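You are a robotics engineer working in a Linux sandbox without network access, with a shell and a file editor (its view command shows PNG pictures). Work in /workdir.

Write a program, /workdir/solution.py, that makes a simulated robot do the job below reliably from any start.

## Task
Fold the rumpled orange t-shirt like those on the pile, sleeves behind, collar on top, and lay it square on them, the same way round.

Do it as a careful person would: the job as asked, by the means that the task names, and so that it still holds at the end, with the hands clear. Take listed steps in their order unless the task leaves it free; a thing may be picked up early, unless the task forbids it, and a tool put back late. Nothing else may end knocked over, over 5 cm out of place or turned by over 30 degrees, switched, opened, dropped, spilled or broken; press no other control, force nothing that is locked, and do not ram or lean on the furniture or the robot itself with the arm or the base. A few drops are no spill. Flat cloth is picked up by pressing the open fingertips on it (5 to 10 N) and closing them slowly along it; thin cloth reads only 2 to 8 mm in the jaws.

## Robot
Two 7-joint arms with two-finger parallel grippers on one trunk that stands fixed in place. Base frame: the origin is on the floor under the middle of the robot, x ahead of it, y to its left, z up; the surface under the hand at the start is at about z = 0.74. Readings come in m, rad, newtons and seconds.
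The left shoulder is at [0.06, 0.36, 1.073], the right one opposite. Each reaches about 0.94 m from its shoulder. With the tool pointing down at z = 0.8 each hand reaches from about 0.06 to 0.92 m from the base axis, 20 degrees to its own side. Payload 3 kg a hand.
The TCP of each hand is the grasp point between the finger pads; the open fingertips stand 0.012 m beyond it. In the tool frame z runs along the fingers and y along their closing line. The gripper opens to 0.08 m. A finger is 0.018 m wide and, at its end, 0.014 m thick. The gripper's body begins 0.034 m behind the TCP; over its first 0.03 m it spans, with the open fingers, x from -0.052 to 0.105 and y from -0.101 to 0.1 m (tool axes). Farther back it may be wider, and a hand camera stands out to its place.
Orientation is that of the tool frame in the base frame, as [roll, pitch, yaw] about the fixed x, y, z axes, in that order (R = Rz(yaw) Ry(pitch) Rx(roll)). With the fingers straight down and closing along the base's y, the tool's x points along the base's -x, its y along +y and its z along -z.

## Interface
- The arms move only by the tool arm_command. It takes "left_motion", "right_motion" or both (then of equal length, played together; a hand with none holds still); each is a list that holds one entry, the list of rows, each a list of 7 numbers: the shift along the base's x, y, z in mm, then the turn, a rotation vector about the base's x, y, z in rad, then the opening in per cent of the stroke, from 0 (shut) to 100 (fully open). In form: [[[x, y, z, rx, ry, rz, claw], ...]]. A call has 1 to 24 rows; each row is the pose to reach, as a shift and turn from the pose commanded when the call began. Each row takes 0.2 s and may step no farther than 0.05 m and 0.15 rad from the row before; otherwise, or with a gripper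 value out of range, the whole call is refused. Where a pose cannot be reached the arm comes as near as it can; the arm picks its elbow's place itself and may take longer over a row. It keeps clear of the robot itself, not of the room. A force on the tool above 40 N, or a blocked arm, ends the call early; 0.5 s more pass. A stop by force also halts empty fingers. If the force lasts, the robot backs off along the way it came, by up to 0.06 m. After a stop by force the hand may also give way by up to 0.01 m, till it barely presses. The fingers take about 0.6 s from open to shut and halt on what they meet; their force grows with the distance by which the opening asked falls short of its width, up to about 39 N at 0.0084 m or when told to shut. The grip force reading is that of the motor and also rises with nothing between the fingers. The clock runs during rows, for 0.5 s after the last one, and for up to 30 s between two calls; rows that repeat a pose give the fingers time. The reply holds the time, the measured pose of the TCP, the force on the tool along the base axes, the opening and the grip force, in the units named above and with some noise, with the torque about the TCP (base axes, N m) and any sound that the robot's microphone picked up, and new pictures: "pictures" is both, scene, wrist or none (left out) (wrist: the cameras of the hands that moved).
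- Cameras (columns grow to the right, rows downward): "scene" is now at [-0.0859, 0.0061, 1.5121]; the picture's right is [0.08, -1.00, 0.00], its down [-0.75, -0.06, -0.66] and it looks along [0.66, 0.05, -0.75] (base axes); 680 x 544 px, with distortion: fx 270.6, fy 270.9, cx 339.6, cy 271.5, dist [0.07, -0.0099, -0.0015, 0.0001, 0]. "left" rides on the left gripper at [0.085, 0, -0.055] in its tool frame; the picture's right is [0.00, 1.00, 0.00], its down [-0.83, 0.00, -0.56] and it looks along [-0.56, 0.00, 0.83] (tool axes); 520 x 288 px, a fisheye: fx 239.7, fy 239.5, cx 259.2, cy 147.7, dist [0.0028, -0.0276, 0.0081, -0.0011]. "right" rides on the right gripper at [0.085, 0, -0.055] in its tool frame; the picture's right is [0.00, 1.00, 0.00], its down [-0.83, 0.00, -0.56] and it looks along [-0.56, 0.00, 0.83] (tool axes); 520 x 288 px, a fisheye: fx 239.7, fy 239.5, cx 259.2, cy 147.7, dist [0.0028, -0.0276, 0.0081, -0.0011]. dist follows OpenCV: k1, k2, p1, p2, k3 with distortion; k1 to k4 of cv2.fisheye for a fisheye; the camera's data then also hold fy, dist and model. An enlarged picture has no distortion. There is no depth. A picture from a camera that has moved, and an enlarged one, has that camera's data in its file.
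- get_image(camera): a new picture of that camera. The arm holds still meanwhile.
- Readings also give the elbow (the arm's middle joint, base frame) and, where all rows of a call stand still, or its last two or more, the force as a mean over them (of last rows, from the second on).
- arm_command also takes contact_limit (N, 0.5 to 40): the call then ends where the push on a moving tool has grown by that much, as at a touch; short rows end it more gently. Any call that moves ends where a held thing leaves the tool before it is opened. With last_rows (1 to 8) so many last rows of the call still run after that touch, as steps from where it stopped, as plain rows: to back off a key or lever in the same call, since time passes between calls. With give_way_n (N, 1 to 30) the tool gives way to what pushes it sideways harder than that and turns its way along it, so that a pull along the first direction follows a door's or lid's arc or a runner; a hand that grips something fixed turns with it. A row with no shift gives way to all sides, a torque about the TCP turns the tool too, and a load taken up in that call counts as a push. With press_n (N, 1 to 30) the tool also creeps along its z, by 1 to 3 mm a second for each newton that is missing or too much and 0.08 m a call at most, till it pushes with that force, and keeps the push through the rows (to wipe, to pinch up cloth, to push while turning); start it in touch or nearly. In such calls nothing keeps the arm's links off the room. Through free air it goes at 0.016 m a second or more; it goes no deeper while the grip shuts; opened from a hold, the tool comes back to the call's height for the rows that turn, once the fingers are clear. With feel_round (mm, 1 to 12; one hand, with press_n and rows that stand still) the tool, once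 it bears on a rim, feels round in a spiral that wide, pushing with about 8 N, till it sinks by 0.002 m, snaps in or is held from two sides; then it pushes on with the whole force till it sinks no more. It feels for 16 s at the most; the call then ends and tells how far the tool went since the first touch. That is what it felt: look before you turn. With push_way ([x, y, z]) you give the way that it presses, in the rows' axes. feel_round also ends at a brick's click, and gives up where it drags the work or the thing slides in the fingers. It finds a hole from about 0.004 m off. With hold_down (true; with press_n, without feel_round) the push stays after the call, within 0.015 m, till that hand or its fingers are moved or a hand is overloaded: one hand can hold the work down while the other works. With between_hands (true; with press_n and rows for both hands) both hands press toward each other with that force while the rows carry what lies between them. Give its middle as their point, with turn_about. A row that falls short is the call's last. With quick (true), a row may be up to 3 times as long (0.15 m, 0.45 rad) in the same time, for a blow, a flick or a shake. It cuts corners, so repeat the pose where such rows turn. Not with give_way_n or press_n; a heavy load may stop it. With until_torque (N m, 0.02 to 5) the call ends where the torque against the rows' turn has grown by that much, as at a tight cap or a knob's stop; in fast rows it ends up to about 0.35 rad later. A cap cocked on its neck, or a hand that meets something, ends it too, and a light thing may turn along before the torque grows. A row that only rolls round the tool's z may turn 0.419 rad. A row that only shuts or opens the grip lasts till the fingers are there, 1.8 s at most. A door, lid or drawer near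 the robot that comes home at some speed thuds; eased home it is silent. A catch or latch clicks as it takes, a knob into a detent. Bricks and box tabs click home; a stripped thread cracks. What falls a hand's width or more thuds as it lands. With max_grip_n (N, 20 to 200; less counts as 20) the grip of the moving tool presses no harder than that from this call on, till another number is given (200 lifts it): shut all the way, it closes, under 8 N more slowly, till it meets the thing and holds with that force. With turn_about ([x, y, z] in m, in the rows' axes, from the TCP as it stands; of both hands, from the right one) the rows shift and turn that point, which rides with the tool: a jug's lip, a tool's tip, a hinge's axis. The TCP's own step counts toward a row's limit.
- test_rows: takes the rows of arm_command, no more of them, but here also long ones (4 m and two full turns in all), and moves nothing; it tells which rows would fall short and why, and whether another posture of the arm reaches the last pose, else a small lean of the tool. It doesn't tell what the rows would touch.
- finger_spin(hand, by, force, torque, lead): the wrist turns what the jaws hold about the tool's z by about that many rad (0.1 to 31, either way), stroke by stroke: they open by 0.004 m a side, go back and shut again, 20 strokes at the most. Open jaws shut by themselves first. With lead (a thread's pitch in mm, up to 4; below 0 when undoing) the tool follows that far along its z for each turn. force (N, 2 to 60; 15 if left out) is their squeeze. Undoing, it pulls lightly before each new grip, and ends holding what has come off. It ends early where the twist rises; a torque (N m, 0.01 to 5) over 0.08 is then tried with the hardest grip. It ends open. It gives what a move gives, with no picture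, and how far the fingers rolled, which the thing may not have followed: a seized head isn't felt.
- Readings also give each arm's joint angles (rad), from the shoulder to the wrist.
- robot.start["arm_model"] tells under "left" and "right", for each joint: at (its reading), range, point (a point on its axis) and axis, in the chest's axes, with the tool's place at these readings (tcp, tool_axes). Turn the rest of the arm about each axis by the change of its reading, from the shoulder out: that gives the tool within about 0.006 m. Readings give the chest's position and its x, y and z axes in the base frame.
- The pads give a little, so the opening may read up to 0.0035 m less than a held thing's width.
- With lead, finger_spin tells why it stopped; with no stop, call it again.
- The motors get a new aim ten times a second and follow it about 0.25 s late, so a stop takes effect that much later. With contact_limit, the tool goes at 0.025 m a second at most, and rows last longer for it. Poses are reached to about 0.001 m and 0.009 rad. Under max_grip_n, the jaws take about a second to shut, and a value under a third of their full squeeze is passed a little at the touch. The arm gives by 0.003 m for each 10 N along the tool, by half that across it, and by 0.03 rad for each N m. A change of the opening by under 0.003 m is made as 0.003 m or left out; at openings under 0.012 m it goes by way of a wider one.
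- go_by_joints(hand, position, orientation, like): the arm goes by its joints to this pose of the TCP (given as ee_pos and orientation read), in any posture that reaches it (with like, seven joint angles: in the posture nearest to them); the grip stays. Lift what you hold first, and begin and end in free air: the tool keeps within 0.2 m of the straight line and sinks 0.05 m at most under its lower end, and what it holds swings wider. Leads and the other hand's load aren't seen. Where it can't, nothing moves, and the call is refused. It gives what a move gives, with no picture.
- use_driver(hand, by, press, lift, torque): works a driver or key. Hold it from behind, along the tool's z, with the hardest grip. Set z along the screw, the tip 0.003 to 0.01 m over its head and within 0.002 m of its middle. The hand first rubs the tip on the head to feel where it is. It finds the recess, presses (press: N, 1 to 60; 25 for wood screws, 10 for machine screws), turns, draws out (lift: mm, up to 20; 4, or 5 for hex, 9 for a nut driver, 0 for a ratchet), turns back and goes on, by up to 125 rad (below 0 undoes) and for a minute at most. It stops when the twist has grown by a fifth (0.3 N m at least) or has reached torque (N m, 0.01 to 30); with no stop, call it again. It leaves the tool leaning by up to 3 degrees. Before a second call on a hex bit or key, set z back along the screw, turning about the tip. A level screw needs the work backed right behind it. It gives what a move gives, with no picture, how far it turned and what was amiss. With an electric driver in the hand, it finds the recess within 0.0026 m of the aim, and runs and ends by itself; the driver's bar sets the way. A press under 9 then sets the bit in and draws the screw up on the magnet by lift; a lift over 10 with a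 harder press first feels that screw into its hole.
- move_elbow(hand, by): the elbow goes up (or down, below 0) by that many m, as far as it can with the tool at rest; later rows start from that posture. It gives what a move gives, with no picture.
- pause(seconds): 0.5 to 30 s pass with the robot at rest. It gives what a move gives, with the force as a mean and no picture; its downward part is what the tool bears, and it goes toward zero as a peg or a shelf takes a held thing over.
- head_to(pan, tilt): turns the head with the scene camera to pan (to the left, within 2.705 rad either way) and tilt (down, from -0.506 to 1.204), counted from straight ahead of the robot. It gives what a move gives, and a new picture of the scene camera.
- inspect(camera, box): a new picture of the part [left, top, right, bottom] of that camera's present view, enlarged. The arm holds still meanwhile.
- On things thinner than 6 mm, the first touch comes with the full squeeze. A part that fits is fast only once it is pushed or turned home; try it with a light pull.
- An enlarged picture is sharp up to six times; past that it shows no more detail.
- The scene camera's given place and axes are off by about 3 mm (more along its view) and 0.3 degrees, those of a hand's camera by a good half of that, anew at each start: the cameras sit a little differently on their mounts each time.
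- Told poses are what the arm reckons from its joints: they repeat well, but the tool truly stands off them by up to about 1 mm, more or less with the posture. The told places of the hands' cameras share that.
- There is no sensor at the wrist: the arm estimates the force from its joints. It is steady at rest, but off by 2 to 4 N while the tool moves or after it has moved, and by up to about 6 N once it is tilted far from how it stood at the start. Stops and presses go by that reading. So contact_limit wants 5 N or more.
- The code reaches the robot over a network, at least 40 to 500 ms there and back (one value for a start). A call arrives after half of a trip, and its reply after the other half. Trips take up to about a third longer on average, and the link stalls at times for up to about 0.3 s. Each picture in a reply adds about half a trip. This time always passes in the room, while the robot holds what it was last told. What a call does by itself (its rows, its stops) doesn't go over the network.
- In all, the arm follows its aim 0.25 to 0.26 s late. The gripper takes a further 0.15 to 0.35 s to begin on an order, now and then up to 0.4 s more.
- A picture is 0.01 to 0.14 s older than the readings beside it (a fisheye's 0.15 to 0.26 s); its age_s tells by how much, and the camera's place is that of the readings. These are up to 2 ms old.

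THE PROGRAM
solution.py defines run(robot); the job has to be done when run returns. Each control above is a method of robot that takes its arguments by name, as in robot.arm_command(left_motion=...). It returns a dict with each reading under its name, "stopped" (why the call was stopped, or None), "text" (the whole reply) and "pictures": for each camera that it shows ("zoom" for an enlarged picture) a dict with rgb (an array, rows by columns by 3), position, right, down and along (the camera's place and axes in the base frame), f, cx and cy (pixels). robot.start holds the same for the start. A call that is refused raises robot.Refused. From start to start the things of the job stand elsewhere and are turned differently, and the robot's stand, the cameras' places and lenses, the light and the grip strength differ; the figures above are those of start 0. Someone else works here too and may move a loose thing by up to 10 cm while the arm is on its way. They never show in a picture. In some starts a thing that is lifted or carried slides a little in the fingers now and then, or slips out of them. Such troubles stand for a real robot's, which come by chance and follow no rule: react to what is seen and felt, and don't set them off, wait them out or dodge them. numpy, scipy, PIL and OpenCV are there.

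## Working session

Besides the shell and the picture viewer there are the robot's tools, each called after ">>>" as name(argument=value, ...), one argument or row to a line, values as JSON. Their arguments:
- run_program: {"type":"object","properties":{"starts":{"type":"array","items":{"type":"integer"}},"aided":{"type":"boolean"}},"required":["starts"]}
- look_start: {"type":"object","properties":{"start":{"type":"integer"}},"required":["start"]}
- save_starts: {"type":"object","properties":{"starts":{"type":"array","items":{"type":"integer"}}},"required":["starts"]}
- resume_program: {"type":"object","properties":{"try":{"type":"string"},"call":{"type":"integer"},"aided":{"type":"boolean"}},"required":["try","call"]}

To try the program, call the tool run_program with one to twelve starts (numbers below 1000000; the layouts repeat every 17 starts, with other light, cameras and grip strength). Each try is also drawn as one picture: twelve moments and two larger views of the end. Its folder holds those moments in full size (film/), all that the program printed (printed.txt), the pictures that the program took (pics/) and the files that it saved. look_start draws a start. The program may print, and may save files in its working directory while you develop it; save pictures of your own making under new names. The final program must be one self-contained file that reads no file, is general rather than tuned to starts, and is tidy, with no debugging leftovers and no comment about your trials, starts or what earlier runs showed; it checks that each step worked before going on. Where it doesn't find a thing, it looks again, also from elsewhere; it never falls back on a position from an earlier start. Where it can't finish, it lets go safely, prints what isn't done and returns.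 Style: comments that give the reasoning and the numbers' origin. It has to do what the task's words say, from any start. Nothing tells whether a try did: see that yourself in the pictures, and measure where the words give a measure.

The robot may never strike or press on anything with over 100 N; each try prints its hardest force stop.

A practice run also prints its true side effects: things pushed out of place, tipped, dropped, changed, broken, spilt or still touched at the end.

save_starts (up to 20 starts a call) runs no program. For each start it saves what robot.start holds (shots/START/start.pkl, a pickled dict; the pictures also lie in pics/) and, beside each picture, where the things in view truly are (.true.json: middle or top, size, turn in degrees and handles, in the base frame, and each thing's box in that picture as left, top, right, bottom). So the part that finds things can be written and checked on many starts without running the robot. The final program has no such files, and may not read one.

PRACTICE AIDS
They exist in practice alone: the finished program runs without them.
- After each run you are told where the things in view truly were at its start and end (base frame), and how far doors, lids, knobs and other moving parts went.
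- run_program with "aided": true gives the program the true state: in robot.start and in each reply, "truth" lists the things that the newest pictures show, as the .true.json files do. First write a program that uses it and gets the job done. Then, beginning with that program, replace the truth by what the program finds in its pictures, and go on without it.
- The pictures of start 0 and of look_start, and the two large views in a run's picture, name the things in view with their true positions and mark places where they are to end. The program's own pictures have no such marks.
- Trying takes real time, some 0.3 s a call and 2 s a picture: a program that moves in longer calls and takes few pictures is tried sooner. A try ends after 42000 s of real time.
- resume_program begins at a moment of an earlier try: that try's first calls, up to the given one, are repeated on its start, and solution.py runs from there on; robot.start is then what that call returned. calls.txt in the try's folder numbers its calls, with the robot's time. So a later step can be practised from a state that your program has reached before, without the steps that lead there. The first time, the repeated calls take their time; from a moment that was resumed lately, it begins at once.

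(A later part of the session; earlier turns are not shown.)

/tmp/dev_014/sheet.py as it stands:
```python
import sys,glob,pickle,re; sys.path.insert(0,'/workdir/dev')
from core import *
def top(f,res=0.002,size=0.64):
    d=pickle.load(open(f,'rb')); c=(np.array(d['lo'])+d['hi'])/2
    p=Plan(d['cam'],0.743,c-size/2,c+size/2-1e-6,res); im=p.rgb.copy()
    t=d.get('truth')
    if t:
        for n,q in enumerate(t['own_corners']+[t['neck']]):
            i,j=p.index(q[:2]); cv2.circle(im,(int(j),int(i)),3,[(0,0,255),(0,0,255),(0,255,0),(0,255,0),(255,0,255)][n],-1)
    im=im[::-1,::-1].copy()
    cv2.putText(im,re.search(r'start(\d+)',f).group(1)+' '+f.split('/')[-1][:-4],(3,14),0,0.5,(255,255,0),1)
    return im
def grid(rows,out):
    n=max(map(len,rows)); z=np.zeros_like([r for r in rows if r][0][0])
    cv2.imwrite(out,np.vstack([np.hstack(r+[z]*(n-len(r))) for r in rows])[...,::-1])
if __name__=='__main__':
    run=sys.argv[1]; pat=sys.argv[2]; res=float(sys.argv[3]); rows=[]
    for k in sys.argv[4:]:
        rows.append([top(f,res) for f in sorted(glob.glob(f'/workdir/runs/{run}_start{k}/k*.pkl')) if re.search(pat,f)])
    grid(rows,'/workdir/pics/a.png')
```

View /workdir/pics/b.png

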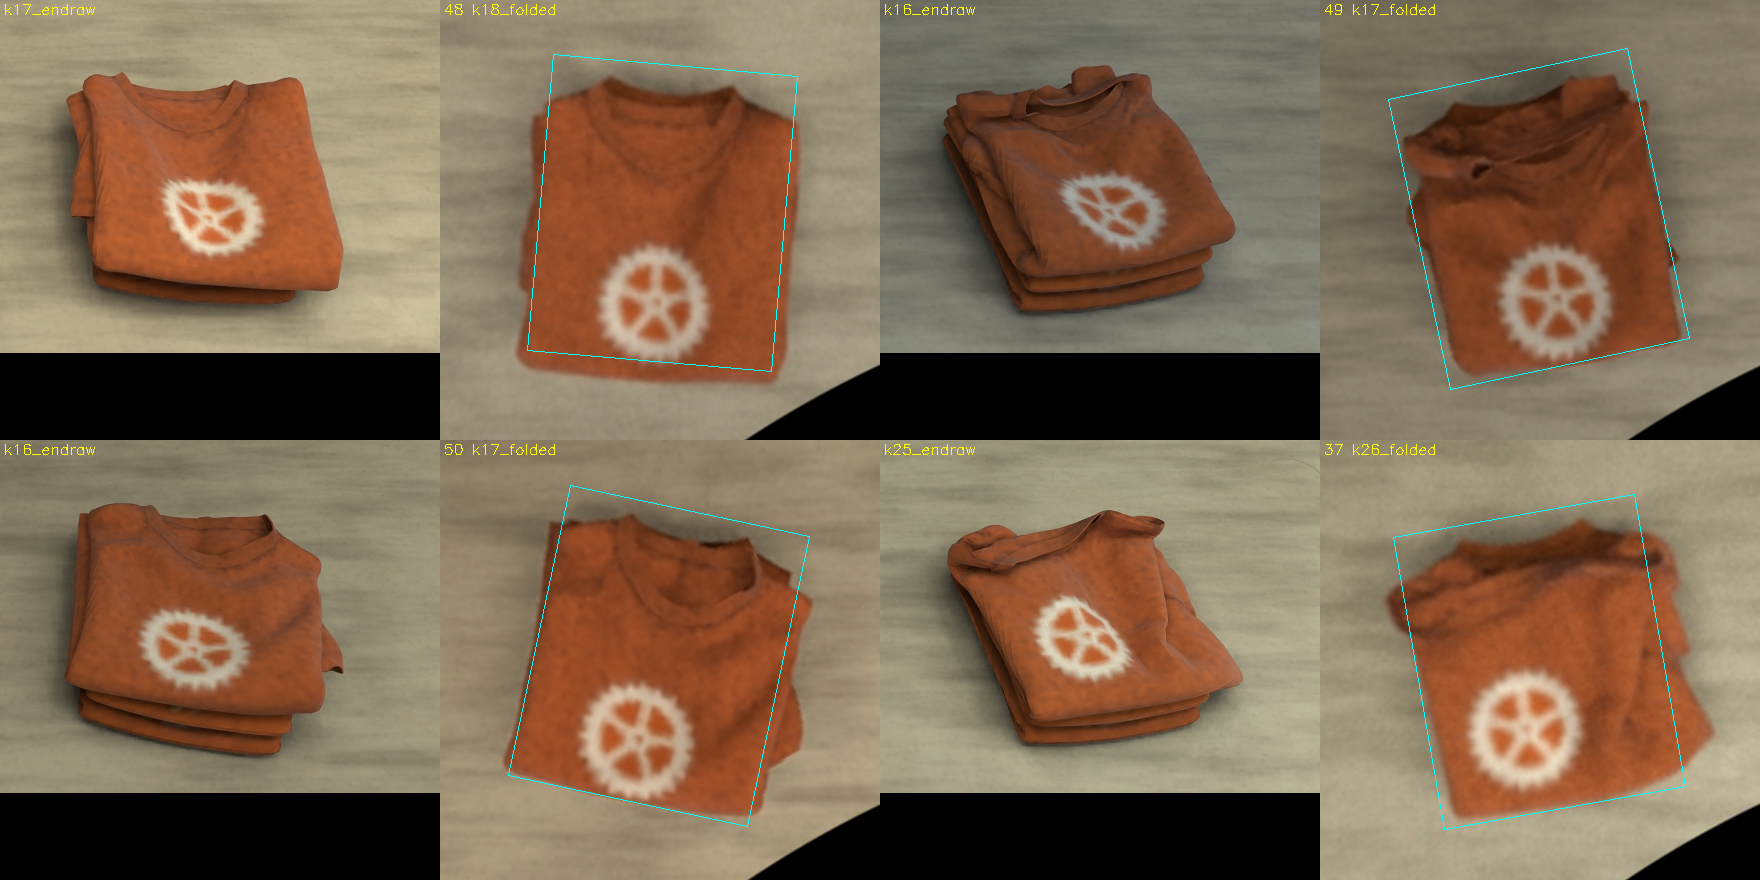

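View /workdir/pics/a.png

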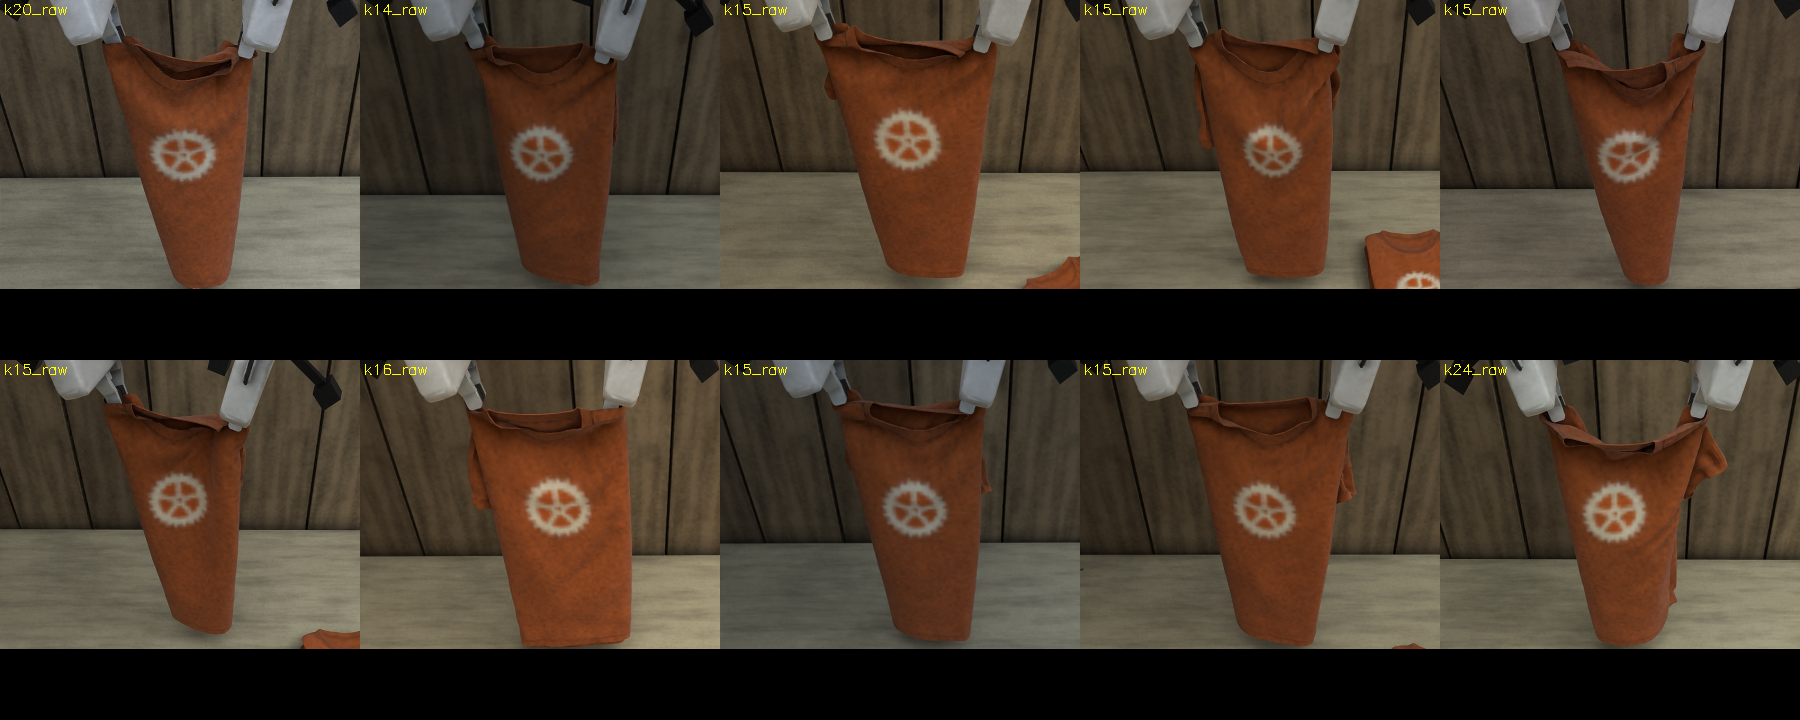

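View /workdir/runs/030_start38/film.png

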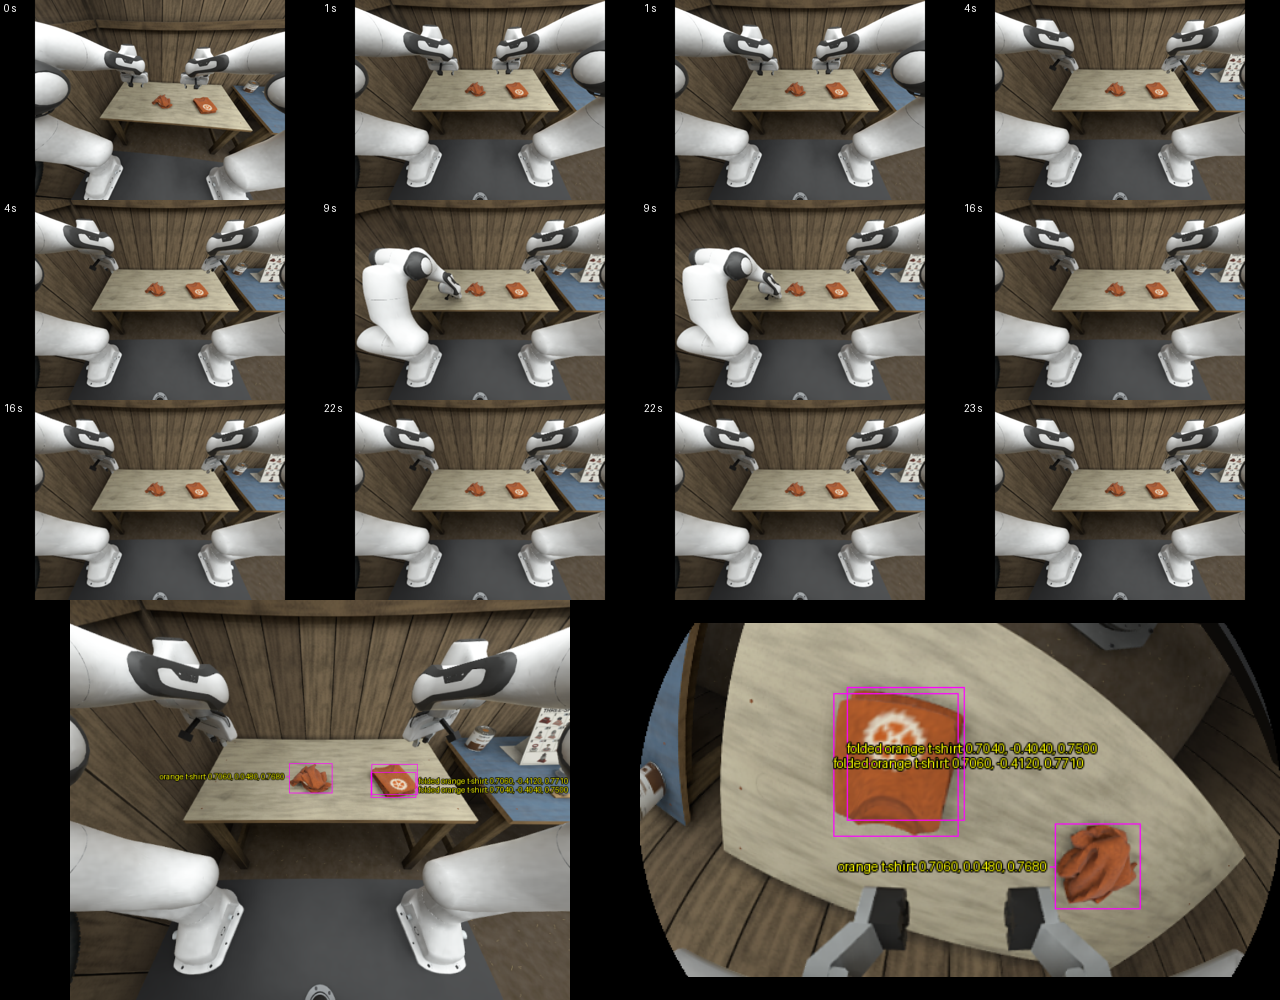

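```bash
cd /workdir; grep -v "^      T" runs/030_start38/full.txt | cut -c1-700; cat runs/030_start38/calls.txt | cut -c1-200; grep -v "^      T" runs/030_start35/full.txt | head -12 | cut -c1-400
```

```text
15 {'attempts': 1, 'hem_v': 0.045, 'hem_line': 0.091, 'line': 0.096, 'drawn': 0.022, 'inset': 0.022, 'spread': 0.016, 'hem': 0.082, 'land': 0.066, 'rise': 0.02, 'near': 0.29}
[8s t=3.5] 6 rows   | l [0.5502, 0.3805, 1.1003] err=1 yaw=-0.50 lean=0.00 F=[-1.0, 0.1, 0.2] gap=0.0359 g=0.0 q=[0.0, -0.2, -0.1, 2.2, -0.0, 1.1, -0.5] | r [0.5496, -0.3802, 1.0997] err=1 yaw=0.50 lean=0.00 F=[0.4, -0.5, 0.5] gap=0.0359 g=0.1 q=[0.1, -0.2, -0.1, 2.2, -0.0, 1.1, -0.5]
[16s t=6.3] 8 rows   | l [0.5997, 0.2752, 0.777] err=1 yaw=-0.50 lean=0.00 F=[-1.9, 1.5, 0.6] gap=0.0359 g=0.0 q=[0.1, 0.5, 0.0, 2.2, -0.0, 0.4, -0.3]
[20s t=8.8] 10 rows {'press_n': 8, 'push_way': [0, 0, -1]} NOT DONE | l [0.6, 0.2753, 0.7522] err=25 yaw=-0.50 lean=0.00 F=[-1.6, 0.7, 0.0] gap=0.0359 g=0.0 q=[0.1, 0.6, 0.0, 2.2, -0.0, 0.4, -0.3]
   !! stopped in row 9 (left hand): the force on the tool passed its limit at 40 N (the readings are from after the stop); the commanded pose is now the measured one | stops so far: 1, the hardest at 40 N / stopped in row 9 (left hand): the force on the tool passed its limit at 40 N (the readings are from after the stop); the commanded pose is now the measured one
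NOT DONE stopped in row 9 (left hand): the force on the tool passed its limit at 40 N (the readings are from after the stop); the commanded pose is now the measured one
[27s t=12.1] 10 rows   | r [0.5499, -0.3797, 1.1001] err=0 yaw=0.50 lean=0.00 F=[0.4, -0.5, 1.4] gap=0.0359 g=0.0 q=[0.1, -0.2, -0.1, 2.2, -0.0, 1.1, -0.5]
[34s t=16.0] 16 rows   | l [0.55, 0.3799, 1.0993] err=1 yaw=-0.50 lean=0.00 F=[0.4, 1.1, 0.8] gap=0.0359 g=0.1 q=[0.0, -0.2, -0.1, 2.2, -0.0, 1.1, -0.5]
[42s t=19.2] 10 rows   | r [0.55, -0.3797, 1.1004] err=0 yaw=0.50 lean=0.00 F=[1.3, -1.6, 0.4] gap=0.0359 g=0.0 q=[0.1, -0.2, -0.1, 2.2, -0.0, 1.1, -0.5]
[48s t=22.5] 10 rows   | l [0.5499, 0.3802, 1.1008] err=1 yaw=-0.50 lean=0.00 F=[-1.1, 0.4, 1.4] gap=0.0359 g=0.0 q=[0.0, -0.2, -0.1, 2.2, -0.0, 1.1, -0.5]
1 1.2 s head_to
2 3.5 s arm_command
3 3.8 s get_image
4 6.3 s arm_command
5 8.8 s arm_command
6 12.1 s arm_command
7 16.0 s arm_command
8 19.2 s arm_command
9 22.5 s arm_command
16 {'attempts': 1, 'hem_v': 0.045, 'hem_line': 0.086, 'line': 0.091, 'drawn': 0.022, 'inset': 0.022, 'spread': 0.008, 'hem': 0.082, 'land': 0.066, 'rise': 0.02, 'near': 0.29}
[8s t=3.3] 6 rows   | l [0.5495, 0.3801, 1.0999] err=1 yaw=-0.50 lean=0.00 F=[-0.4, 0.8, -0.6] gap=0.0359 g=0.1 q=[-0.1, -0.2, 0.0, 2.2, 0.0, 1.1, -0.5] | r [0.5498, -0.3801, 1.1001] err=0 yaw=0.50 lean=0.00 F=[1.0, -0.4, -1.0] gap=0.0361 g=0.0 q=[0.1, -0.2, -0.1, 2.2, -0.0, 1.1, -0.5]
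[15s t=6.0] 8 rows   | l [0.5839, 0.2797, 0.7776] err=1 yaw=-0.50 lean=0.00 F=[1.8, -0.7, 1.1] gap=0.0359 g=0.0 q=[0.1, 0.5, 0.1, 2.3, -0.1, 0.4, -0.3]
[20s t=8.7] 10 rows {'press_n': 8, 'push_way': [0, 0, -1]}  | l [0.5842, 0.2806, 0.7523] err=25 yaw=-0.50 lean=0.00 F=[-3.0, 0.9, 8.5] gap=0.0357 g=0.0 q=[0.1, 0.6, 0.1, 2.2, -0.1, 0.3, -0.3]
felt 0.7403 8.5
[26s t=11.2] 9 rows   | l [0.5502, 0.3796, 1.097] err=3 yaw=-0.50 lean=0.00 F=[-0.3, -0.8, -0.8] gap=0.0359 g=0.1 q=[-0.1, -0.2, 0.0, 2.2, 0.0, 1.1, -0.5]
[29s t=12.9] 5 rows   | r [0.4883, -0.4035, 1.0753] err=0 yaw=0.50 lean=0.42 F=[2.3, 2.3, 0.8] gap=0.0796 g=0.2 q=[0.1, -0.1, -0.1, 2.2, -0.2, 1.5, -0.4]
[33s t=14.7] 4 rows   | r [0.4395, -0.3153, 1.075] err=1 yaw=0.50 lean=0.42 F=[0.9, 1.6, 0.4] gap=0.0796 g=0.1 q=[0.2, -0.3, 0.0, 2.3, -0.1, 1.5, -0.3]
   keep 1 folded [([0.411, -0.374], -57.0, 0), ([0.406, -0.375], -59.0, 0)]
folded [ 0.405 -0.375] 33.2 [0.177 0.214] top 0.772 print [ 0.001 -0.055] fill 0.96 juts [0.002 0.001 0.007 0.001] [([0.411, -0.374], -57.0, 0), ([0.406, -0.375], -59.0, 0)]
[39s t=16.8] 5 rows   | r [0.551, -0.3805, 1.101] err=1 yaw=0.50 lean=0.00 F=[1.3, 1.2, 0.4] gap=0.0366 g=0.0 q=[0.1, -0.2, -0.1, 2.2, -0.0, 1.1, -0.5]
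site 0.323 0.07 -0.1 0.38
```

```bash
cd /workdir; grep -n -A14 "def feel_table" old/v24/c_hands.py; python3 dev/sheet.py 030 'look@FLAT' 0.002,0.58 34 35 36 41 42; cp pics/a.png pics/b.png;  python3 dev/sheet.py 030 'look@FLAT' 0.002,0.58 46 48 49 50 37; python3 -c "
import cv2
for n in 'ab':
    im=cv2.imread(f'pics/{n}.png'); cv2.imwrite(f'pics/{n}.png',im[:,:290*5]); print(im.shape)"
```

```text
(1450, 2030, 3)
(1450, 2030, 3)grep: old/v24/c_hands.py: No such file or directory
```

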